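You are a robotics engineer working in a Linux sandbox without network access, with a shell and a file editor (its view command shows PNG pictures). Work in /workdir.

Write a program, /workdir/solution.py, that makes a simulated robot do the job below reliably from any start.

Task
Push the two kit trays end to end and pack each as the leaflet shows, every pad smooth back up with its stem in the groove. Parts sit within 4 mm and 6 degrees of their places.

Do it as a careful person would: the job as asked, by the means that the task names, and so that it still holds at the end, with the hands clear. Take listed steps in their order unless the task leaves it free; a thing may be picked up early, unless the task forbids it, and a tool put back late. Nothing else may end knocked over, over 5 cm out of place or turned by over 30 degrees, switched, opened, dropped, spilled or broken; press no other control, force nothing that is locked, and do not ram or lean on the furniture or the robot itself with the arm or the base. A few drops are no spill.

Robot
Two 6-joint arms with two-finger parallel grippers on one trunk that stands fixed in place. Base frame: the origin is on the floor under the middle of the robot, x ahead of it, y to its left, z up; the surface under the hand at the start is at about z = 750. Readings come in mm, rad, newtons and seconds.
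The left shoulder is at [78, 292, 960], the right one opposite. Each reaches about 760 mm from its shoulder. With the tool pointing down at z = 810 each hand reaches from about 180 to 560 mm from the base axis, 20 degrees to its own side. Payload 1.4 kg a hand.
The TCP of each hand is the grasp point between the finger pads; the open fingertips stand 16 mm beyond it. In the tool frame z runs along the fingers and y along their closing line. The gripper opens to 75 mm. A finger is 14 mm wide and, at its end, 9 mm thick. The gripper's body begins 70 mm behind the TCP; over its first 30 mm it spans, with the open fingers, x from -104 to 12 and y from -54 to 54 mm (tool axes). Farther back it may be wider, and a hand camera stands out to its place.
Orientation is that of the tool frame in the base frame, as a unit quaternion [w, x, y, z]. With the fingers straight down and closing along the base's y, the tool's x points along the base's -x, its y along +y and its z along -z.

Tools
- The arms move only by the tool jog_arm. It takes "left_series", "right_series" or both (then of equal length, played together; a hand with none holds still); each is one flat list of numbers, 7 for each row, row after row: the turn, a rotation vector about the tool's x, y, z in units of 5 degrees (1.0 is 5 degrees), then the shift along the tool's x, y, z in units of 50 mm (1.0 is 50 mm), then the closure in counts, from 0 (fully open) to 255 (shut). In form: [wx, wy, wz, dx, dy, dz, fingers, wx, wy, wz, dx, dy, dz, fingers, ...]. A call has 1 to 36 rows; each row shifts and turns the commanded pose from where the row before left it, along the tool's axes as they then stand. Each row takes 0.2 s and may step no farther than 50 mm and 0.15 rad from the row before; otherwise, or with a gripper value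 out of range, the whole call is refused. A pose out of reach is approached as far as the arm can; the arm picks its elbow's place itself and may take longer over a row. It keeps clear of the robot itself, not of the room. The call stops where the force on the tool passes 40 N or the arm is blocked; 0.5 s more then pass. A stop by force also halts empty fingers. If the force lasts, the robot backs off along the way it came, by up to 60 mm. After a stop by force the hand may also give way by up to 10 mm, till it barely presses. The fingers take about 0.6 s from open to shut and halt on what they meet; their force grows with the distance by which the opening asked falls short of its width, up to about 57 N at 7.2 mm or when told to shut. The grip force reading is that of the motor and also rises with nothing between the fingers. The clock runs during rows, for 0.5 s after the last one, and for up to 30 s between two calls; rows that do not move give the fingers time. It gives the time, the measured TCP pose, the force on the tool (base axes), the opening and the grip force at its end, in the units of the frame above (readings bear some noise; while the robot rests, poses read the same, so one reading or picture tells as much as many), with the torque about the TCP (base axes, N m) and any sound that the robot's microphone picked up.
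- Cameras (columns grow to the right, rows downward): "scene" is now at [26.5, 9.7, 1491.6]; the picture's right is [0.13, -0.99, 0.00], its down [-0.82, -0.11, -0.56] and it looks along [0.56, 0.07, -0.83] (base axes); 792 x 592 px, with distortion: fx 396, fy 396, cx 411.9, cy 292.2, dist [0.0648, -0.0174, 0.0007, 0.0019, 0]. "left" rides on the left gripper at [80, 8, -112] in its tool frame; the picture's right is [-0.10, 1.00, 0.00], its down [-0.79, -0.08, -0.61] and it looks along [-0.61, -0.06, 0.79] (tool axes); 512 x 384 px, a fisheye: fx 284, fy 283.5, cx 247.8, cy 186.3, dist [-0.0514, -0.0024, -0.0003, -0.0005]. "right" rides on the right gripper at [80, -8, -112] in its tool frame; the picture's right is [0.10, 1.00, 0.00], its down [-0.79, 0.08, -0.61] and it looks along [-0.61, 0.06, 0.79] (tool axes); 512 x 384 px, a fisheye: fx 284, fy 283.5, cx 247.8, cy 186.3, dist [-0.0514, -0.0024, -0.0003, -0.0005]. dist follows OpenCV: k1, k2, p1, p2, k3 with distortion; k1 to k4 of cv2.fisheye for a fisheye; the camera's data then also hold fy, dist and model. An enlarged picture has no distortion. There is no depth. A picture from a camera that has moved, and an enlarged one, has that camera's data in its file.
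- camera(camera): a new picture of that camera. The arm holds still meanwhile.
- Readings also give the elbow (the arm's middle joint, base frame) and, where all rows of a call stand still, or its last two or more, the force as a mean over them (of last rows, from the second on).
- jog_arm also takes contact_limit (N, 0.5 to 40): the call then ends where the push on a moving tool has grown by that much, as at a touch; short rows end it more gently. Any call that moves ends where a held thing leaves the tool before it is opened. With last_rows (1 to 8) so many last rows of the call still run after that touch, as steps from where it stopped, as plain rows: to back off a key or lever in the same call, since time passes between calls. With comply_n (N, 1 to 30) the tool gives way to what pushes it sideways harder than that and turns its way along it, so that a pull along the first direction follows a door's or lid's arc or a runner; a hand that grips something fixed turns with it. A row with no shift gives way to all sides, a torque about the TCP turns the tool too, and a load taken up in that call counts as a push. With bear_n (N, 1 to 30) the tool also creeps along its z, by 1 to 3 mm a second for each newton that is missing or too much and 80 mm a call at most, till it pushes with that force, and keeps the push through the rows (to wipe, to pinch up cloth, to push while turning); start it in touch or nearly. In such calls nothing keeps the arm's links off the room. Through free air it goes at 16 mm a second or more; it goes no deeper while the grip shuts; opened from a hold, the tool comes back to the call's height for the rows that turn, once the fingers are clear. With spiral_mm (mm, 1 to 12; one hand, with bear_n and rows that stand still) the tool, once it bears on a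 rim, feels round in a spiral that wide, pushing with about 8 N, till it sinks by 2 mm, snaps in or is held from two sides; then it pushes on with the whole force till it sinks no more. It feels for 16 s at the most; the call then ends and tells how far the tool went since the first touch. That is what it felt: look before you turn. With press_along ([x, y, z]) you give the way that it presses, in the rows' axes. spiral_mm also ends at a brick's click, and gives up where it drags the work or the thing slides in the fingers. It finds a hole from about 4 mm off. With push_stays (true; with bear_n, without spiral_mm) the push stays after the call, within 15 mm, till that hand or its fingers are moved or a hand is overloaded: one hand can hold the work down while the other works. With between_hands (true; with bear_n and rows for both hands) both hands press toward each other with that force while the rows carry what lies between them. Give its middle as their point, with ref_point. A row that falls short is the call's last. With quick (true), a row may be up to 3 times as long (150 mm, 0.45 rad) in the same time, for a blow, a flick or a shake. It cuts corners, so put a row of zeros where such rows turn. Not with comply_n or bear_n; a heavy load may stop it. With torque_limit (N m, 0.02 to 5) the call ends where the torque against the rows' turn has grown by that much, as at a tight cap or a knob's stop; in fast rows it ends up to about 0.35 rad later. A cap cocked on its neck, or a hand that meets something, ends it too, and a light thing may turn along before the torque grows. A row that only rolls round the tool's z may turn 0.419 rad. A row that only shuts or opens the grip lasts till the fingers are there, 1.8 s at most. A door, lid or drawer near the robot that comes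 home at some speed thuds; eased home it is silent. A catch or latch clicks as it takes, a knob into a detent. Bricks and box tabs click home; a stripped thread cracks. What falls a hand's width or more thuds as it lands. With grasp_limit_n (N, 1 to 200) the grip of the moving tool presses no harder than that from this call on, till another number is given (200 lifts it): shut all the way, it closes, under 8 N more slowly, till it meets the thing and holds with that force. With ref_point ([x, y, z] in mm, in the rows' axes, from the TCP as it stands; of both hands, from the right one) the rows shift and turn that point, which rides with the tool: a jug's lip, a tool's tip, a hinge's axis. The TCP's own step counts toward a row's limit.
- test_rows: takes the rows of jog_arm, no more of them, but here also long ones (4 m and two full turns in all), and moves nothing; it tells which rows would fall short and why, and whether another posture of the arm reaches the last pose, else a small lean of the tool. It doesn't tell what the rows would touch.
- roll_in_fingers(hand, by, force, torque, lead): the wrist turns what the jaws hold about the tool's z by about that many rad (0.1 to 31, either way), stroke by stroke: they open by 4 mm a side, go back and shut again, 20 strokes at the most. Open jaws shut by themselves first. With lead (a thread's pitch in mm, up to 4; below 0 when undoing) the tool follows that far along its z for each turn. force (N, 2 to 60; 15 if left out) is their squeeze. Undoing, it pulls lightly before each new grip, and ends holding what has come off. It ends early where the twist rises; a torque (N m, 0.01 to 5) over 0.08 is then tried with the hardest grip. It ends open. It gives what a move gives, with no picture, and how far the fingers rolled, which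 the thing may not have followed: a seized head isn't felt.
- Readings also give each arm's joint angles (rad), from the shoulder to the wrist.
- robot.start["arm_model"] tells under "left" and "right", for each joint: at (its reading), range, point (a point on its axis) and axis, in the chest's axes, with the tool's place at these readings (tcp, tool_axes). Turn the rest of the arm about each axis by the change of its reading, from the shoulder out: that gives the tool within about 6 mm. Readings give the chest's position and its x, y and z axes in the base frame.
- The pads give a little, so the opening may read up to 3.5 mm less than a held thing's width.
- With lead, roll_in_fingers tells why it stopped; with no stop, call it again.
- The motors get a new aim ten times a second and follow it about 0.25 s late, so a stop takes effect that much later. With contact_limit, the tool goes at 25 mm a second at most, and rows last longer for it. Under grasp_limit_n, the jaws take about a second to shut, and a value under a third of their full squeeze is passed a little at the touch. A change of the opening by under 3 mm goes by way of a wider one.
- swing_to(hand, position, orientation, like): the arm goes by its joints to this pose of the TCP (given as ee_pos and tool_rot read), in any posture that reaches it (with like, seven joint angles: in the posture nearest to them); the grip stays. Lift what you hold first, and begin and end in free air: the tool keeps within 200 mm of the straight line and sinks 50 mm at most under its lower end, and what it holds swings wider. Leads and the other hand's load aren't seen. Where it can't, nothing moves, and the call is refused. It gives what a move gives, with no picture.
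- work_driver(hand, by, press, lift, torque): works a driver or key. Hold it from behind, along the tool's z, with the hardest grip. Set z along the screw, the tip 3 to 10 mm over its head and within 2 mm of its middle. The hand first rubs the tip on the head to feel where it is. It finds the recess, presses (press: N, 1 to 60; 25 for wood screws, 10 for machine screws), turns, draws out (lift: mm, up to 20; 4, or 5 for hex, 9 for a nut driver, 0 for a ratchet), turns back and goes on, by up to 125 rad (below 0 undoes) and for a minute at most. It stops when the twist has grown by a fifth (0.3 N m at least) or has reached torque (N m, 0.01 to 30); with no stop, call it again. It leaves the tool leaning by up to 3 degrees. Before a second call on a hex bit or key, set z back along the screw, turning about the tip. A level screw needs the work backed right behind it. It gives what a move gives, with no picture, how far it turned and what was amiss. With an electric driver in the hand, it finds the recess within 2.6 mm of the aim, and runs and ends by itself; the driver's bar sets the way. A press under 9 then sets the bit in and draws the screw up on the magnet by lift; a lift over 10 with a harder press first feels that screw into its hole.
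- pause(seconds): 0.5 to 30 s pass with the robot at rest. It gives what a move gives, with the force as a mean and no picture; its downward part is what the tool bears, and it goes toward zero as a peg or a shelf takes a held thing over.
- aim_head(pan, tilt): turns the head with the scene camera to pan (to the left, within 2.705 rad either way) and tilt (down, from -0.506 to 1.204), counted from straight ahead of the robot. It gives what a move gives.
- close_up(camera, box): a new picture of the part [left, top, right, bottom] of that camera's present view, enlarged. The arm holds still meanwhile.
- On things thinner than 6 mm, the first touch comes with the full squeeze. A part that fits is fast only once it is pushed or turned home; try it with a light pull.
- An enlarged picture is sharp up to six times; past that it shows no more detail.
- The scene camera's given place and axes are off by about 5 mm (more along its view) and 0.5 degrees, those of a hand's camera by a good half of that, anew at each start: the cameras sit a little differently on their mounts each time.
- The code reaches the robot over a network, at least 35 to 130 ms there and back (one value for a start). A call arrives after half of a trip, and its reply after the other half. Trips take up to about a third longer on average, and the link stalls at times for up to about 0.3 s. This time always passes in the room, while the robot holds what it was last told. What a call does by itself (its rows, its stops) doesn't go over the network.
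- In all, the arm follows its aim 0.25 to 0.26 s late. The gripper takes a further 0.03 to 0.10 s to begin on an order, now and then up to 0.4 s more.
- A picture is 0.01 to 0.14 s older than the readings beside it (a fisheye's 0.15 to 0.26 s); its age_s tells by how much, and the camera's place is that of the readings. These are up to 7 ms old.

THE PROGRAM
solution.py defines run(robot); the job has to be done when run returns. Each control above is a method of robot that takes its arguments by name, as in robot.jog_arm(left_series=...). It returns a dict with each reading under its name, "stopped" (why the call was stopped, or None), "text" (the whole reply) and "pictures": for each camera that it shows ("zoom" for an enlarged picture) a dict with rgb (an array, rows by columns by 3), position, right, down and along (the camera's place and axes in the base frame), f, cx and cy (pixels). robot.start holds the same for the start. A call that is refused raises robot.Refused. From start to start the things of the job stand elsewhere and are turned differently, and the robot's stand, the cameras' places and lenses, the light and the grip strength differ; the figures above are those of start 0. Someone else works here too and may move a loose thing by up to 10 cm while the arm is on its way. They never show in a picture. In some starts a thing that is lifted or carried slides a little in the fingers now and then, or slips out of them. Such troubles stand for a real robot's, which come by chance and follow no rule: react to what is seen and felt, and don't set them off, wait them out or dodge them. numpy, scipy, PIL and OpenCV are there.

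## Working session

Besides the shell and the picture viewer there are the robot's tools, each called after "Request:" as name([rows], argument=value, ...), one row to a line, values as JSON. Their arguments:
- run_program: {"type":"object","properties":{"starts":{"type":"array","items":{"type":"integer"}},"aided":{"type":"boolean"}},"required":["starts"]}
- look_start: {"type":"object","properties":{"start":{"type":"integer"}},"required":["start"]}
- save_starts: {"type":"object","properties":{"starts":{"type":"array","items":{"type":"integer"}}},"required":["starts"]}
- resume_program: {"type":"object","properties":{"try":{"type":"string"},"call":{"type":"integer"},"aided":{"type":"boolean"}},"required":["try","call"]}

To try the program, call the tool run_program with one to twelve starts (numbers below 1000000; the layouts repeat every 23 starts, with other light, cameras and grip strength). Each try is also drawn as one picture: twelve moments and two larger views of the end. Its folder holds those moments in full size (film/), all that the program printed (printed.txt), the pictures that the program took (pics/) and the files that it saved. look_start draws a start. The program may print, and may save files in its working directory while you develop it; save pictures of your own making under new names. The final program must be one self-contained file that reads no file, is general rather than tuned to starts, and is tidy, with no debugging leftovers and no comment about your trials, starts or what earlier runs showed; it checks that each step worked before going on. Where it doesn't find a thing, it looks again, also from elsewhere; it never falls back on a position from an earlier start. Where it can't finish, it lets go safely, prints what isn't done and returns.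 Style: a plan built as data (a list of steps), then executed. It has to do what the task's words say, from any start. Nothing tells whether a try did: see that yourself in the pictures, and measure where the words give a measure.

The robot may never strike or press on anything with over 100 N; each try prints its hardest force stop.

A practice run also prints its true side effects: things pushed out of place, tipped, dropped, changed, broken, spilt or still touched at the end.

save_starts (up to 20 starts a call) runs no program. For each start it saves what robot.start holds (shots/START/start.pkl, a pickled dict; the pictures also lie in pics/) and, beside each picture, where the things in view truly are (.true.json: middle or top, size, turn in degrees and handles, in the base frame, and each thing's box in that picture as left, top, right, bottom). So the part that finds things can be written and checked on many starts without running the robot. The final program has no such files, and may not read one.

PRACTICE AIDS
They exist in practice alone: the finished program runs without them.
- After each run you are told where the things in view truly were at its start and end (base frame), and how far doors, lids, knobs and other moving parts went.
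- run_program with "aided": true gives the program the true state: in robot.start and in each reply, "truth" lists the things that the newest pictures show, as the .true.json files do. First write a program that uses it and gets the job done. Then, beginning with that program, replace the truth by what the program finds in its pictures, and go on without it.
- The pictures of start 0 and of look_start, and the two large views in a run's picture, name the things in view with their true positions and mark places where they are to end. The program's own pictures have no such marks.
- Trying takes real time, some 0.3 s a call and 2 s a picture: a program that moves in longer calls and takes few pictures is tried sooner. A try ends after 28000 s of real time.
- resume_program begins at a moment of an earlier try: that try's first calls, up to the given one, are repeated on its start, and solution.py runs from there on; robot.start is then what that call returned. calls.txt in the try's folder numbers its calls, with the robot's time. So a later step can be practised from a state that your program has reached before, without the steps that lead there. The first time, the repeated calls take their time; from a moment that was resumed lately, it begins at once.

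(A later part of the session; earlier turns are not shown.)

```bash
cd /workdir; ls; wc -l dev/src/*.py; ls dev
```

```text
dev
pics
runs
shots
solution.py
src
start0
v
S.py
acc.py
base.py
build.py
bundle.py
bundle2.py
c_ori.py
cab4.pkl
cabobs.pkl
cal8.pkl
cal8.py
cam.py
cloud.npy
debug.py
ed.py
eyes.pkl
eyes2.pkl
f_cab.py
f_cab2.py
f_cab3.py
f_cab4.py
f_fing.py
f_fing2.py
f_fing3.py
f_link.py
f_link2.py
f_post.py
fing.pkl
fit0.py
fit1.py
fuse.py
go.sh
hist.py
kerr.py
kin.py
lay.py
leaf.py
leaf2.py
leaf3.py
leaf4.py
leaf5.py
leaf6.py
lg.sh
lib0.py
m_why.py
mock.py
mvs.pkl
mvs.py
ori.pkl
padrel.pkl
places.py
planviews.py
post.pkl
pv2.py
pv3.py
reach.py
reach2.py
reach3.py
reach4.py
shp.py
slices.py
st.sh
t1.pkl
t1.py
t2.py
t3.py
t4.py
t_fric.py
t_load.py
t_search.py
topcmp.py
tours.txt
trk.py
tv.py
v15.pkl
views0.pkl
views1.pkl
x_body.py
x_cab.py
x_cfg.py
x_fric.py
x_lash.py
x_pre.py
x_probe.py
x_probe2.py
x_probe3.py
x_push.py
x_survey.py
x_tamp.pywc: 'dev/src/*.py': No such file or directory
```

```bash
cd /workdir/dev; cat src/40_arm.py
```

```text
cat: src/40_arm.py: No such file or directory
```

```bash
cd /workdir/dev; cat src/70_parts.py src/90_plan.py
```

```text
cat: src/70_parts.py: No such file or directory
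cat: src/90_plan.py: No such file or directory
```

```bash
cd /workdir; wc -l src/*.py; cat dev/ed.py; cat src/40_arm.py
```

```text
  191 src/10_geometry.py
  122 src/20_shapes.py
  379 src/30_vision.py
  213 src/40_arm.py
  106 src/50_sight.py
   98 src/55_bench.py
  170 src/60_trays.py
  183 src/70_parts.py
   48 src/90_plan.py
 1510 total
def sub(f,a,b):
    f='/workdir/'+f; t=open(f).read(); assert t.count(a)==1,(f,a,t.count(a)); open(f,'w').write(t.replace(a,b))

# ---------------------------------------------------------------- moving

DOWN = about("y", 180)


class Trouble(Exception):
    """A step did not work."""


def between(start, end, share):
    step = difference(end, start) * share
    return moved(start, step[:3], step[3:])


def raised(frame, height):
    return moved(frame, (0, 0, height))


class Friction:
    """How far each joint's command has to lead it: a bias, and a band that turns with its way."""

    USUAL = np.c_[np.zeros(6), np.array([3.7, 11, 7, 3, 7, 5.5]) * 1e-3]

    def __init__(self):
        self.mean = self.USUAL.copy()
        self.cov = np.tile(np.diag([5e-3, 1e-3]) ** 2, (6, 1, 1))

    def lead(self, way):
        return self.mean[:, 0] + way * self.mean[:, 1]

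    def way(self, lead):
        return np.clip((lead - self.mean[:, 0]) / self.mean[:, 1], -1, 1)

    def doubt(self, angle):
        self.cov += np.diag([angle, angle / 8]) ** 2

    def fade(self, travel):
        """What was learnt holds only near the posture where it was learnt."""
        self.mean += (self.USUAL - self.mean) * (1 - np.exp(-travel / np.array([500, 4000])))
        self.doubt(math.sqrt(1 + travel / 15) * 1e-3)

    def learn(self, way, lead):
        rows = np.c_[np.ones(6), way] * (np.abs(way) == 1)[:, None]
        shared = np.einsum("nij,nj->ni", self.cov, rows)
        gain = shared / ((rows * shared).sum(1) + 2e-3 ** 2)[:, None]
        self.mean += gain * np.clip(lead - self.lead(way), -0.015, 0.015)[:, None]
        self.mean = np.clip(self.mean, (-0.035, 0.001), (0.035, 0.02))
        self.cov -= gain[:, :, None] * shared[:, None]


class Arm:
    """One arm. Its goals are true poses; the world's error model turns them into commands."""

    SOFTNESS = 1 / np.array([80, 80, 80, 12, 10, 10])

    def __init__(self, robot, world, side):
        self.robot, self.world, self.side = robot, world, side
        self.chain, self.friction = Chain(robot.start, side), Friction()
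        self.load, self.closure, self.parked = NO_LOAD, 0.0, False
        self.fingers = Thing(side + " hand", None)
        self.read(robot.start)
        self.command = self.reading
        self.mount = inverse(self.reading) @ View(robot.start["pictures"][side]).given
        world.add_arm(self)

    def read(self, reply):
        self.reading = quaternion_pose(reply[self.side + "_ee_pos"], reply[self.side + "_tool_rot"])
        self.angles = np.array(reply[self.side + "_joint angles"])[Chain.JOINTS]
        self.gap, self.force = reply[self.side + "_finger_gap"], np.array(reply[self.side + "_force"])
        self.fingers.shape = hand_shape(round(self.gap))

    @property
    def hand(self):
        return self.world.hand(self)

    def limbs(self):
        """Shapes and poses of the upper arm, the forearm and the hand's camera."""
        _, points, axes = self.chain.links(self.angles)
        along = [(points[i + 1] - points[i]) / np.linalg.norm(points[i + 1] - points[i]) for i in (1, 2)]
        return [(LIMB, frame_of([np.cross(axes[1], z), axes[1], z], point))
                for z, point in zip(along, points[1:])] + [(CAMERA, self.hand)]

    def aim(self, goal):
        """The reading that the hand gives when it truly is at a pose."""
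        reading = goal
        for _ in range(3):
            reading = inverse(self.world.warp(self, self.chain.posture(reading)[0])) @ goal
        return reading

    def spare(self, goal):
        """The room (mm) that the arm has left at a pose; below 0 it can't get there."""
        reading = self.aim(goal)
        return min(self.chain.posture(reading)[1], self.chain.from_body(reading))

    def within_reach(self, goal):
        """The nearest pose that the arm gets to."""
        reading = self.aim(goal)
        return self.chain.within_reach(reading) @ inverse(reading) @ goal

    def bear(self, load):
        """From now on the hand carries this load."""
        self.friction.doubt(0.01 * abs(load.mass - self.load.mass))
        self.load = load

    def droop(self, reading):
        """How far the load bends each joint."""
        return self.SOFTNESS * self.chain.weight(self.chain.posture(reading)[0], self.load, own=False)

    def lead(self):
        """How far each joint's command leads it, beyond what the load takes."""
        step = difference(self.command, self.reading)
        return np.linalg.solve(self.chain.jacobian(self.reading), step) + self.droop(self.reading)

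    def send(self, commands, **options):
        """Play commanded poses, one a row."""
        rows = []
        for command in commands + commands[-1:]:
            step, self.command = to_six(inverse(self.command) @ command), command
            rows.append([*step[3:] / (5 * DEG), *step[:3] / 50, self.closure])
        for first in range(0, len(rows), 36):
            series = [float(number) for row in rows[first:first + 36] for number in row]
            reply = self.robot.jog_arm(**{self.side + "_series": series}, **options)
            self.read(reply)
            why = reply["stopped"] or next((reply[key] for key in reply if "out of reach" in key), None)
            if why:
                self.command = self.reading
                raise Trouble(f"the {self.side} arm was stopped ({why})")

    def route(self, goals, pace):
        """Readings, a row apart, on straight lines through the goals; the wrist turns as its joints allow."""
        path = [self.reading]
        for end in map(self.aim, goals):
            start = path[-1]
            first, last = self.chain.posture(start)[0], self.chain.posture(end)[0]
            for share in np.arange(1, 8) / 8 if np.abs(last - first).max() > 0.4 else ():
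                via = self.chain.forward(first + share * (last - first))
                via[:3, 3] = between(start, end, share)[:3, 3]
                path.append(self.chain.within_reach(via))
            path.append(end)
        steps = [difference(end, start) for start, end in zip(path, path[1:])]
        marks = np.cumsum([0] + [max(np.linalg.norm(step[:3]), 400 * np.linalg.norm(step[3:]), 1e-6) for step in steps])
        count = math.ceil(1.5 * marks[-1] / pace)
        shares = np.arange(1, count + 1) / count
        places = np.interp(marks[-1] * shares ** 2 * (3 - 2 * shares), marks, np.arange(len(path)))
        return [between(path[int(at)], path[int(at) + 1], at % 1) for at in places if at < len(steps)] + path[-1:]

    def move(self, *goals, pace=36.0, free=True):
        """Go through true poses, at most pace mm a row; free tells that the hand ends touching nothing."""
        if self.spare(goals[-1]) < 0:
            raise Trouble(f"the {self.side} arm can't reach there")
        way, commands, before = self.friction.way(self.lead()), [], self.reading
        step = difference(self.aim(goals[-1]), before)
        travel = np.linalg.norm(step[:3]) + 200 * np.linalg.norm(step[3:])
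        self.friction.fade(travel)
        for reading in self.route(goals, pace):
            jacobian = self.chain.jacobian(reading)
            way = np.clip(way + np.linalg.solve(jacobian, difference(reading, before)) / 1.5e-3, -1, 1)
            lead, before = jacobian @ (self.friction.lead(way) - self.droop(reading)), reading
            commands += self.bridge(commands[-1] if commands else self.command, moved(reading, lead[:3], lead[3:]))
        self.parked = False
        self.world.fade(self, travel)
        self.send(commands)
        if free:
            self.friction.learn(way, self.lead())

    @staticmethod
    def bridge(start, end):
        """The rows that lead from one command to the next."""
        step = difference(end, start)
        count = int(max(np.linalg.norm(step[:3]) / 49, np.linalg.norm(step[3:]) / 0.145)) + 1
        return [between(start, end, share) for share in np.arange(1, count + 1) / count]

    def off(self, goal):
        """How far the hand is from a pose, in mm; height counts less, and a degree as 1.2 mm."""
        return np.linalg.norm(difference(goal, self.hand) / sigmas((1, 1, 1.5), 0.85))

    def work_to(self, goal, within=1.3):
        """Work the soft joints up to a pose; False if something is in the way."""
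        friction = copy.deepcopy(self.friction)
        for _ in range(6):
            if self.off(goal) < within:
                break
            self.move(goal, pace=15)
        if self.off(goal) < 3 * within:
            return True
        self.friction = friction
        return False

    def settle(self, goal, within=1.3):
        if not self.work_to(goal, within):
            raise Trouble(f"the {self.side} hand did not get to its place")

    def press(self, goal):
        """Work up to a pose that something may block."""
        friction = copy.deepcopy(self.friction)
        for _ in range(3):
            self.move(goal, pace=6)
            if self.off(goal) < 1.5:
                break
        self.friction = friction

    def open(self, gap, **options):
        """Set the fingers to a gap in mm; 0 shuts them."""
        self.closure = 255 * (1 - gap / 75)
        self.send([self.command], **options)

    def park(self):
        if not self.parked:
            here, outward = self.hand, 1 if self.side == "left" else -1
            self.move(self.within_reach(raised(here, max(0, 960 - here[2, 3]))),
                      flat(200, 560 * outward, 1000, 50 * outward) @ about("y", -15) @ DOWN)
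            self.parked = True
```

```bash
cd /workdir; cat src/70_parts.py src/90_plan.py
```

```text
# ---------------------------------------------------------------- packing the parts
# seat: a part's place in its tray; stops: the offsets from there through which it is brought in free air;
# touches: those that follow, where it may bear on the tray, the last being as near as the fingers get;
# rest: where on a tray it can lie for a new grip; holds: the ways to hold it, best first; leans: how far
# the hand may lean sideways as it takes it; width: of what is gripped; force: the squeeze; mass: in kg.

def holds(corner, tilts, rolls=(0,)):
    """Poses of the hand with the fingertips' lowest edge at a point of a part."""
    return [pose(corner) @ about("z", roll) @ about("y", -tilt) @ DOWN @ pose((-7, 0, -16)) for tilt in tilts for roll in rolls]


Stop = collections.namedtuple("Stop", "z x y pitch yaw", defaults=(0, 0, 0, 0))
Packing = collections.namedtuple("Packing", "seat stops touches slack nudges rest holds leans width force mass")
ALONG, AROUND = [(0, 0, 0), (-1.2, 0, 0), (1.2, 0, 0)], [(0, 0, 0), (-1, -1.5, 0), (1, 1.5, 0), (1.5, -1.5, 0)]
PACKING = {
    "post": Packing(
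        seat=pose((-10.6, 1.5, 53.3)) @ about("y", -3),
        stops=[Stop(100), Stop(68), Stop(34), Stop(9)], touches=[Stop(-2)], slack=9, nudges=AROUND, rest=None,
        holds=holds((0.5, 44.9, 22), (38, 40, 35, 30)) + holds((-5, 44.9, 25), (38, 40, 42, 44)), leans=[0],
        width=24, force=200, mass=0.37),
    "link": Packing(
        seat=pose((44.7, -40.5, 74)),
        stops=[Stop(34, x=1.2, y=-1.7), Stop(19, x=1.2, y=-1.7)], touches=[Stop(11, x=0.5, y=1)], slack=5,
        nudges=AROUND, rest=pose((-48, -20, 100)),
        holds=holds((0, 0, 9.2), (15, 20, 25, 10, 30, 5, 35, 40, 45), (90, -90)), leans=[0],
        width=17, force=40, mass=0.05),
    "pad": Packing(
        seat=pose((14, -27.8, 95)),
        stops=[Stop(22, x=-2.5, pitch=6.5), Stop(8, x=-2.5, pitch=6.5)],
        touches=[Stop(5, x=-2.5, pitch=6.5), Stop(5, x=2.5, pitch=6.5), Stop(2.3, x=2, pitch=2.5)], slack=5,
        nudges=ALONG, rest=None,
        holds=holds((-62.5, 0, 2.5), (30, 35, 40, 45, 50)) + holds((-65, 0, 2.5), (24, 18)) + holds((-66.5, 0, 2.5), (12, 6)),
        leans=[0], width=8.4, force=200, mass=0.08),
    "pouch": Packing(
        seat=pose((-27.3, -76.7, 84.5)) @ about("y", -13) @ pose((0, 0, -15)),
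        stops=[Stop(42, x=-0.5, y=-1.8, pitch=10), Stop(24, x=-0.5, y=-1.8, pitch=10), Stop(8, x=-1, y=-1.8, pitch=10)],
        touches=[Stop(3, x=-3.5, y=-1.3, pitch=3), Stop(0, x=-3.5, y=-1.3, pitch=3)], slack=4, nudges=AROUND, rest=None,
        holds=holds((-26, 0, 23.5), (7, 12, 2)), leans=[0, 3, 6, 9, 12, 15, 18], width=6, force=30, mass=0.01),
    "cable": Packing(
        seat=pose((13, 88, 71)) @ about("y", 10.5),
        stops=[Stop(46), Stop(31)], touches=[Stop(27, y=-1.5)], slack=5, nudges=AROUND, rest=pose((14, -27.8, 104.5)),
        holds=holds((-3, 0.5, 3.5), (20, 25, 15, 30, 10, 35)), leans=[0, 4, 8], width=17, force=25, mass=0.02)}
Grip = collections.namedtuple("Grip", "room arm pick hold")
CARRYING = TABLE + 128


def opening(packing):
    return packing.width + 20


def offset(seat, stop):
    return moved(seat, (stop.x, stop.y, stop.z), (0, stop.pitch * DEG, stop.yaw * DEG))


def choose_grip(bench, part, source, goal):
    """The grip that leaves most room at both ends of a part's way; room below 0 means there is none."""
    packing, grips = PACKING[part.kind.name], []
    points = hand_points(opening(packing))
    for arm, (rank, hold) in itertools.product(bench.arms, enumerate(packing.holds)):
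        there = min(arm.spare(offset(goal, stop) @ hold) for stop in (packing.stops[0], packing.touches[-1]))
        corner = pose(carry(hold, (7, 0, 16)))
        outward = np.sign((source[:3, 3] - arm.chain.points[0]) @ source[:3, 1])
        for lean in packing.leans if there > 0 else ():
            pick = corner @ about("x", outward * lean) @ inverse(corner) @ hold
            here = min(arm.spare(raised(source @ pick, height)) for height in (0, 20))
            if here > 0:
                room = min(there - 3, here - 3, 2 * bench.clearance(carry(source @ pick, points), part))
                grips.append((min(room, 13) - 2 * rank / len(packing.holds) - 0.9 * lean, Grip(room, arm, pick, hold)))
    return max(grips, key=lambda each: each[0])[1] if grips else Grip(-1000, None, None, None)


def cross_over(bench, arm, goal, part=None):
    """Bring a hand to a pose by way of a height that clears the trays."""
    def aloft(frame):
        points = carry(inverse(arm.hand) @ bench.place(part), part.shape.bulk) if part else [(0, 0, 20)]
        return arm.within_reach(raised(frame, max(0, CARRYING - carry(frame, points)[:, 2].min())))

    arm.move(aloft(arm.hand), aloft(goal), goal)


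def pick_up(bench, part, grip):
    packing, arm, world = PACKING[part.kind.name], bench.use(grip.arm), bench.world

    def over(distance):
        frame = bench.place(part) @ grip.pick @ pose((0, 0, -distance))
        return arm.within_reach(frame) if distance else frame

    arm.closure = 255 * (1 - opening(packing) / 75)
    cross_over(bench, arm, over(95))
    bench.expect(arm, part)
    arm.move(over(32))
    bench.expect(arm, part)
    arm.settle(over(14), 2)
    arm.settle(over(0))
    arm.open(0, grasp_limit_n=packing.force)
    if abs(arm.gap - packing.width + 1) > 4:
        raise Trouble(f"{part.name} is not properly between the fingers ({arm.gap:.0f} mm)")
    slip = inverse(arm.hand) @ over(0)
    held = arm.hand @ pose((slip[0, 3], 0, slip[2, 3]), (0, to_six(slip)[4], 0)) @ inverse(grip.hold)
    world.put(part, held, sigmas((1.2, 1, 1.2), (1.5, 2.5, 1.5)), arm)
    arm.bear(Load(packing.mass, carry(part.frame, part.shape.middle)))
    arm.move(arm.within_reach(raised(arm.hand, 25)), pace=15)


def line_up(bench, part, tray):
    """See how a part sits in the fingers, and where it is over its tray."""
    arm = part.holder
    if arm.gap < PACKING[part.kind.name].width - 5:
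        raise Trouble(f"{part.name} slipped out of the fingers")
    bench.world.loosen(part, sigmas((1, 0.2, 1), (0.3, 2, 0.3)), inverse(part.frame))
    held, there = map(any, zip(bench.sight.look(arm, part, tray), bench.sight.look(None, part, tray)))
    if not held and part.shape is not POUCH:
        raise Trouble(f"{part.name} is not seen in the fingers")
    if not there:
        raise Trouble(f"{tray.name} is not where it was")


def put_down(bench, part, tray, seat, stops, touches):
    packing, arm, world = PACKING[part.kind.name], bench.use(part.holder), bench.world

    def over(stop, nudge=(0, 0, 0)):
        return bench.place(tray) @ pose(nudge) @ offset(seat, stop) @ inverse(bench.place(part)) @ arm.hand

    def lower(nudge):
        for stop in stops:
            if not arm.work_to(over(stop, nudge)):
                return False
        for stop in touches:
            arm.press(over(stop, nudge))
        return (arm.hand - over(touches[-1]))[2, 3] < packing.slack

    cross_over(bench, arm, arm.within_reach(raised(over(stops[0]), 25)), part)
    line_up(bench, part, tray)
    for nudge in packing.nudges:
        arm.settle(over(stops[0], nudge), 2)
        line_up(bench, part, tray)
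        if lower(nudge):
            break
    else:
        raise Trouble(f"{part.name} does not go down into its place")
    arm.bear(NO_LOAD)
    if packing.mass > 0.1:
        arm.move(over(touches[-1]), pace=6, free=False)
    arm.open(packing.width + 4)
    world.put(part, bench.place(tray) @ seat, sigmas(2.5, 4))
    arm.move(arm.within_reach(raised(arm.hand, 22)), pace=10)
    arm.closure = 0
    arm.move(arm.within_reach(raised(arm.hand, 60)))


def fetch(bench, kind, tray):
    """Take a loose part of a kind so that it can go into a tray, with a new grip on the way if need be."""
    packing, goal = PACKING[kind], bench.place(tray) @ PACKING[kind].seat
    loose = [part for part in bench.things[kind] if part not in bench.packed]
    grips = {part: choose_grip(bench, part, bench.place(part), goal) for part in loose}
    part = max(loose, key=lambda each: min(grips[each].room, 10) - 0.01 * np.linalg.norm((bench.place(each) - goal)[:3, 3]))
    grip = grips[part]
    if grip.room < 0 and packing.rest is not None:
        routes = [(choose_grip(bench, part, bench.place(part), bench.place(stand) @ packing.rest),
                   choose_grip(bench, part, bench.place(stand) @ packing.rest, goal), stand) for stand in bench.trays]
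        first, grip, stand = max(routes, key=lambda route: min(route[0].room, route[1].room))
        if min(first.room, grip.room) >= 0:
            pick_up(bench, part, first)
            put_down(bench, part, stand, packing.rest, [Stop(16), Stop(4)], [Stop(0)])
    if grip.room < 0:
        raise Trouble(f"there is no grip that takes {part.name} to {tray.name}")
    pick_up(bench, part, grip)
    return part


def pack(bench, kind, index):
    """Put one part of a kind into a tray."""
    packing, tray = PACKING[kind], bench.trays[index]
    part = next((part for part in bench.things[kind] if part.holder), None)
    if not part:
        keep_joined(bench)
        part = fetch(bench, kind, tray)
    arm = part.holder
    put_down(bench, part, tray, packing.seat, packing.stops, packing.touches)
    bench.packed[part] = tray
    bench.sight.look(arm, tray, part)
    bench.sight.look(None, *bench.trays, part)

# ---------------------------------------------------------------- the plan

Step = collections.namedtuple("Step", "what action arguments")
PLAN = [Step("find everything", survey, ()),
        Step("turn the trays the same way round", turn_trays, ()),
        Step("push the trays end to end", join_trays, ())]
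PLAN += [Step(f"pack a {kind} into the {side} tray", pack, (kind, index))
         for kind in ("post", "link", "pad", "pouch", "cable") for index, side in ((1, "left"), (0, "right"))]


def recover(bench):
    """After trouble: get the hands clear, and see afresh where things are."""
    for arm in bench.arms:
        part = bench.held(arm)
        if part and arm.gap < PACKING[part.kind.name].width - 5:
            bench.world.drop(part)
            arm.bear(NO_LOAD)
            part = None
        if not part and not arm.parked and arm.closure > 254:
            arm.open(arm.gap + 6)
        arm.park()
    for things in bench.things.values():
        loose = [thing for thing in things if thing not in bench.packed and not thing.holder]
        if loose:
            bench.locate(*loose)


def perform(bench, step):
    """Try a step a few times; True if it worked."""
    for attempt in range(4):
        try:
            if attempt:
                recover(bench)
            step.action(bench, *step.arguments)
            return True
        except Trouble as trouble:
            print(f"{step.what}: {trouble}")
    return False


def run(robot):
    bench = Bench(robot)
    for step in PLAN:
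        if not perform(bench, step):
            print("not done:", step.what)
            break
    bench.use(None)
```

```bash
cd /workdir; cat src/55_bench.py src/60_trays.py
```

```text
# ---------------------------------------------------------------- the bench

class Bench:
    """The robot and the things before it. Trays count from the right."""

    def __init__(self, robot):
        self.world = World()
        self.right, self.left = self.arms = [Arm(robot, self.world, side) for side in ("right", "left")]
        self.sight = Sight(robot, self.world, self.arms)
        self.things = {name: [Thing(f"{name} {number}", kind.shape, kind) for number in (1, 2)]
                       for name, kind in KINDS.items()}
        self.trays, self.packed, self.row = self.things["tray"], {}, None

    def place(self, thing):
        return self.world.place(thing)

    def held(self, arm):
        """The part that an arm holds, if any."""
        return next((thing for thing in self.world.things if thing.holder is arm and thing.kind), None)

    def use(self, arm):
        """Clear the way for one arm, or for the head's view alone."""
        for other in self.arms:
            if other is not arm:
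                other.park()
        return arm

    def nearer_arm(self, point):
        return self.left if point[1] > 0 else self.right

    def clearance(self, points, ignored):
        """The least distance from points to the things that lie about."""
        least = 50.0
        for thing in self.world.things:
            if thing is not ignored and not thing.holder:
                local = carry(inverse(self.place(thing)), points)
                local = local[np.linalg.norm(local - thing.shape.middle, axis=1) < 180]
                for planes in thing.shape.blockers if len(local) else ():
                    least = min(least, (local @ planes[:, :3].T + planes[:, 3]).max(1).min())
        return least

    def expect(self, arm, thing):
        """A thing has to be where it is believed to be, as the head or this hand sees it."""
        seen, = self.sight.look(arm, thing)
        if not seen:
            raise Trouble(f"{thing.name} is not where it was")

    def track(self, arm, thing):
        """Follow a thing that the hand is moving, with whichever camera sees it."""
        if not self.sight.look(None, thing)[0]:
            self.expect(arm, thing)

    def locate(self, *things):
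        """Make sure where things of one kind are: look where they were, else search."""
        for attempt in range(2):
            known = [thing for thing in things if thing.frame is not None]
            seen = dict(zip(known, self.sight.look(None, *known))) if known else {}
            lost = [thing for thing in things if not seen.get(thing)]
            if not lost:
                return
            if all(arm.parked for arm in self.arms):
                break
            self.use(None)
        lost = self.sight.find(lost)
        lost = lost and self.search_by_hand(lost)
        if lost:
            raise Trouble(f"{lost[0].name} was not found")

    def search_by_hand(self, lost):
        """Go over a kind's region with a hand's camera; returns the things that are still missing."""
        (near, far), ys = lost[0].kind.region
        free = [arm for arm in self.arms if not self.held(arm)]
        for x, y in itertools.product(np.arange(near + 70, far + 50, 120), np.arange(ys[0] + 180, ys[1], 360)):
            arm = self.use(min(free, key=lambda each: each is not self.nearer_arm((x, y))))
            arm.closure = 0
            arm.move(arm.within_reach(pose((x, y, TABLE + 225)) @ DOWN))
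            lost = self.sight.find(lost, arm, ((x - 75, x + 75), (y - 180, y + 180)))
            if not lost:
                break
        self.use(None)
        return lost


def survey(bench):
    """Find everything, then learn how each arm truly stands from its own camera."""
    bench.use(None)
    bench.sight.turn_head(0.0)
    for things in bench.things.values():
        bench.locate(*things)
    bench.trays.sort(key=lambda tray: bench.place(tray)[1, 3])
    for arm, tray, outward in zip(bench.arms, bench.trays, (-1, 1)):
        bench.use(arm)
        x, y = bench.place(tray)[:2, 3]
        for roll, tilt in ((0, 10), (50, 10), (0, 40)):
            over = flat(x, y, TABLE + 103, roll * outward) @ about("y", -tilt) @ DOWN @ pose((0, 0, -150))
            arm.move(arm.within_reach(over))
            bench.sight.look(arm, arm.fingers, *sorted(bench.trays, key=lambda other: other is not tray))

# ---------------------------------------------------------------- pushing the trays

PITCH = 236.2
GYRATION = 90.0
SLACK = 20.0
Spot = collections.namedtuple("Spot", "point way")
SIDES = [Spot(np.array([-73.5 * sign, y, 106]), np.array([sign, 0, 0])) for sign in (1, -1) for y in (-85, 0, 85)]
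ENDS = [Spot(np.array([0, -117.5 * sign, 106]), np.array([0, sign, 0])) for sign in (1, -1)]
INNER_SIDES = [Spot(np.array([x, y, 106]), np.array([np.sign(x), 0, 0]))
               for x, y in ((-63, 49), (-32, 5), (-63, -86), (64, 89), (11.5, 12), (64, -92))]
INNER_ENDS = [Spot(np.array([0, 105 * sign, 106]), np.array([0, sign, 0])) for sign in (1, -1)]
WEDGE = pose((-3.2, 0, 0)) @ about("y", -25) @ DOWN
WEDGE_HALF = 9.0


def shortfall(spot, now, goal):
    """How far a spot of a tray still has to go along its way."""
    return (carry(goal, spot.point) - carry(now, spot.point)) @ now[:3, :3] @ spot.way


def leverage(spot):
    return np.cross(spot.point, spot.way)[2] / GYRATION


def behind(spot, now, distance):
    """The pose of the shut fingers at some distance before a spot of a tray."""
    point = carry(now, spot.point - spot.way * (WEDGE_HALF + distance))
    return flat(*point, wrapped(4 * heading(now)) / 4) @ WEDGE


def pusher(bench, tray, spot):
    """The arm that gets to a spot of a tray, if any; the nearer one is preferred."""
    now = bench.place(tray)
    start = behind(spot, now, 9)
    if bench.clearance(carry(start, np.vstack([hand_points(0), block((-7, 7), (-8, 8), (8, 16))])), tray) < 3:
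        return None
    able = [arm for arm in bench.arms if min(arm.spare(start), arm.spare(raised(start, 32))) > 4]
    return min(able, key=lambda arm: arm is not bench.nearer_arm(now[:3, 3]), default=None)


def push(bench, tray, goal, spot):
    """Push one spot of a tray with the shut fingers, until it has come far enough."""
    arm = bench.use(pusher(bench, tray, spot))
    arm.closure = 255
    arm.move(arm.within_reach(raised(behind(spot, bench.place(tray), 9), 55)))
    bench.expect(arm, tray)
    start, way = behind(spot, bench.place(tray), 9), bench.place(tray)[:3, :3] @ spot.way
    arm.settle(raised(start, 28), 2)
    arm.settle(start, 2)
    for stroke in range(8):
        now = bench.place(tray)
        needed = min(shortfall(spot, now, goal), 70)
        if needed < 0.6:
            break
        free = difference(behind(spot, now, 0), arm.hand)[:3] @ way
        gone = difference(arm.hand, start)[:3] @ way
        arm.move(arm.within_reach(moved(start, way * (gone + needed + max(free - 2, 0)))), pace=15)
        slid = max(difference(arm.hand, start)[:3] @ way - gone - free, 0) / (1 + leverage(spot) ** 2)
        bench.world.shift(tray, moved(now, way * slid, (0, 0, slid * leverage(spot) / GYRATION)),
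                          sigmas((2 + slid / 10, 2 + slid / 10, 0), (0, 0, 1 + slid / 15)))
        bench.track(arm, tray)
    back = moved(arm.hand, -5 * way)
    arm.move(back, raised(back, 25), arm.within_reach(raised(back, 55)), pace=20)


def slide(bench, tray, goal, within):
    """Push a tray to a pose, each time at the spot that helps most; goal gives that pose."""
    for _ in range(14):
        bench.locate(*bench.trays)
        now, aim = bench.place(tray), goal()
        if max(shortfall(spot, now, aim) for spot in SIDES + ENDS) < within:
            return
        usual, spare = (SIDES + ENDS, []) if tray in bench.packed.values() else (SIDES + INNER_ENDS, INNER_SIDES)
        uses = [(weight * shortfall(spot, now, aim) / math.hypot(1, leverage(spot)), spot)
                for spots, weight in ((usual, 1), (spare, 0.7)) for spot in spots]
        uses.sort(key=lambda use: -use[0])
        spot = next((spot for use, spot in uses if use > 0.5 and pusher(bench, tray, spot)), None)
        if spot is None:
            break
        push(bench, tray, aim, spot)
    raise Trouble(f"{tray.name} does not come to its place")


def spin(bench, tray):
    """Turn a tray on the spot as far as the wrist goes, with the open fingers loose in its trough."""
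    def in_trough(turn, flip):
        return start @ about("z", turn) @ flat(-10, -21.7, 100, flip) @ WEDGE

    def within_reach(flip):
        turns = np.linspace(0, -heading(start) - math.copysign(SLACK, heading(start)), 20)
        return list(itertools.takewhile(
            lambda turn: min(arm.spare(raised(in_trough(turn, flip), height)) for height in (0, 32)) > 20, turns))

    start = bench.place(tray)
    arm = bench.use(bench.nearer_arm(start[:3, 3]))
    flip = max((0, 180), key=lambda each: len(within_reach(each)))
    if len(within_reach(flip)) < 2:
        raise Trouble(f"{tray.name} can't be turned where it stands")
    whole = within_reach(flip)[-1]
    arm.closure = 255 * (1 - 62 / 75)
    arm.move(arm.within_reach(raised(in_trough(0, flip), 65)))
    bench.expect(arm, tray)
    start = bench.place(tray)
    arm.settle(raised(in_trough(0, flip), 32), 2)
    arm.move(in_trough(0, flip), pace=15, free=False)
    turns = np.linspace(0, whole, math.ceil(abs(whole) / 35) + 1)
    for last, turn in zip(turns, turns[1:]):
        arm.move(in_trough((last + turn) / 2, flip), in_trough(turn, flip), pace=30)
        bench.world.shift(tray, start @ about("z", turn - math.copysign(SLACK, whole)), sigmas((6, 6, 0), (0, 0, 4)))
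        bench.track(arm, tray)
    loose = in_trough(wrapped(heading(bench.place(tray)) - heading(start)), flip)
    arm.move(loose, raised(loose, 30), arm.within_reach(raised(loose, 65)), pace=20)


def lay_out_row(bench):
    """Where the trays are to meet: in reach of both arms, and clear of the parts."""
    def span(*kinds):
        return np.concatenate([carry(bench.place(thing), thing.shape.points)[:, 1]
                               for kind in kinds for thing in bench.things[kind]])

    posts = max(bench.place(post)[0, 3] for post in bench.things["post"])
    x, y = bench.place(bench.trays[1])[:2, 3]
    middle = np.clip(np.clip(y - PITCH / 2, -10, 30), span("link", "cable").max() + PITCH + 20,
                     span("pad").min() - PITCH - 20)
    return np.clip(x, posts - 190, posts - 174), middle, posts - 190


def turn_trays(bench):
    """Bring the grooves of both trays to the robot's side."""
    bench.locate(*bench.trays)
    bench.row = bench.row or lay_out_row(bench)
    for tray, other, outward in zip(bench.trays, bench.trays[::-1], (-1, 1)):
        for _ in range(4):
            now = bench.place(tray)
            if abs(heading(now)) < 25:
                break
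            y = outward * max(outward * now[1, 3], outward * bench.place(other)[1, 3] + 268)
            slide(bench, tray, lambda: flat(bench.row[2], y, TABLE, heading(now)), 5)
            spin(bench, tray)
        else:
            raise Trouble(f"{tray.name} does not turn round")


def beside(bench, tray, gap=0.0):
    """Where a tray belongs, end to end with the other one."""
    index = bench.trays.index(tray)
    other = bench.place(bench.trays[1 - index])
    return flat(*other[:3, 3], heading(other)) @ pose((0, (PITCH + gap) * (2 * index - 1), 0))


def join_trays(bench):
    """Push one tray to its place in the row, then the other up to it."""
    bench.locate(*bench.trays)
    x, middle, _ = bench.row
    goals = [flat(x, middle + side * PITCH / 2, TABLE, 0) for side in (-1, 1)]
    first = 0 if bench.place(bench.trays[0])[1, 3] > goals[0][1, 3] else 1
    second = bench.trays[1 - first]
    slide(bench, bench.trays[first], lambda: goals[first], 6)
    if np.abs(difference(beside(bench, second), bench.place(second))[:2]).max() > 15:
        slide(bench, second, lambda: beside(bench, second, 10), 5)
    slide(bench, second, lambda: beside(bench, second), 1.4)


def keep_joined(bench):
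    """Push the trays together again if they have come apart."""
    tray = bench.trays[0]
    if max(shortfall(spot, bench.place(tray), beside(bench, tray)) for spot in SIDES + ENDS) > 3:
        bench.use(None)
        join_trays(bench)
```

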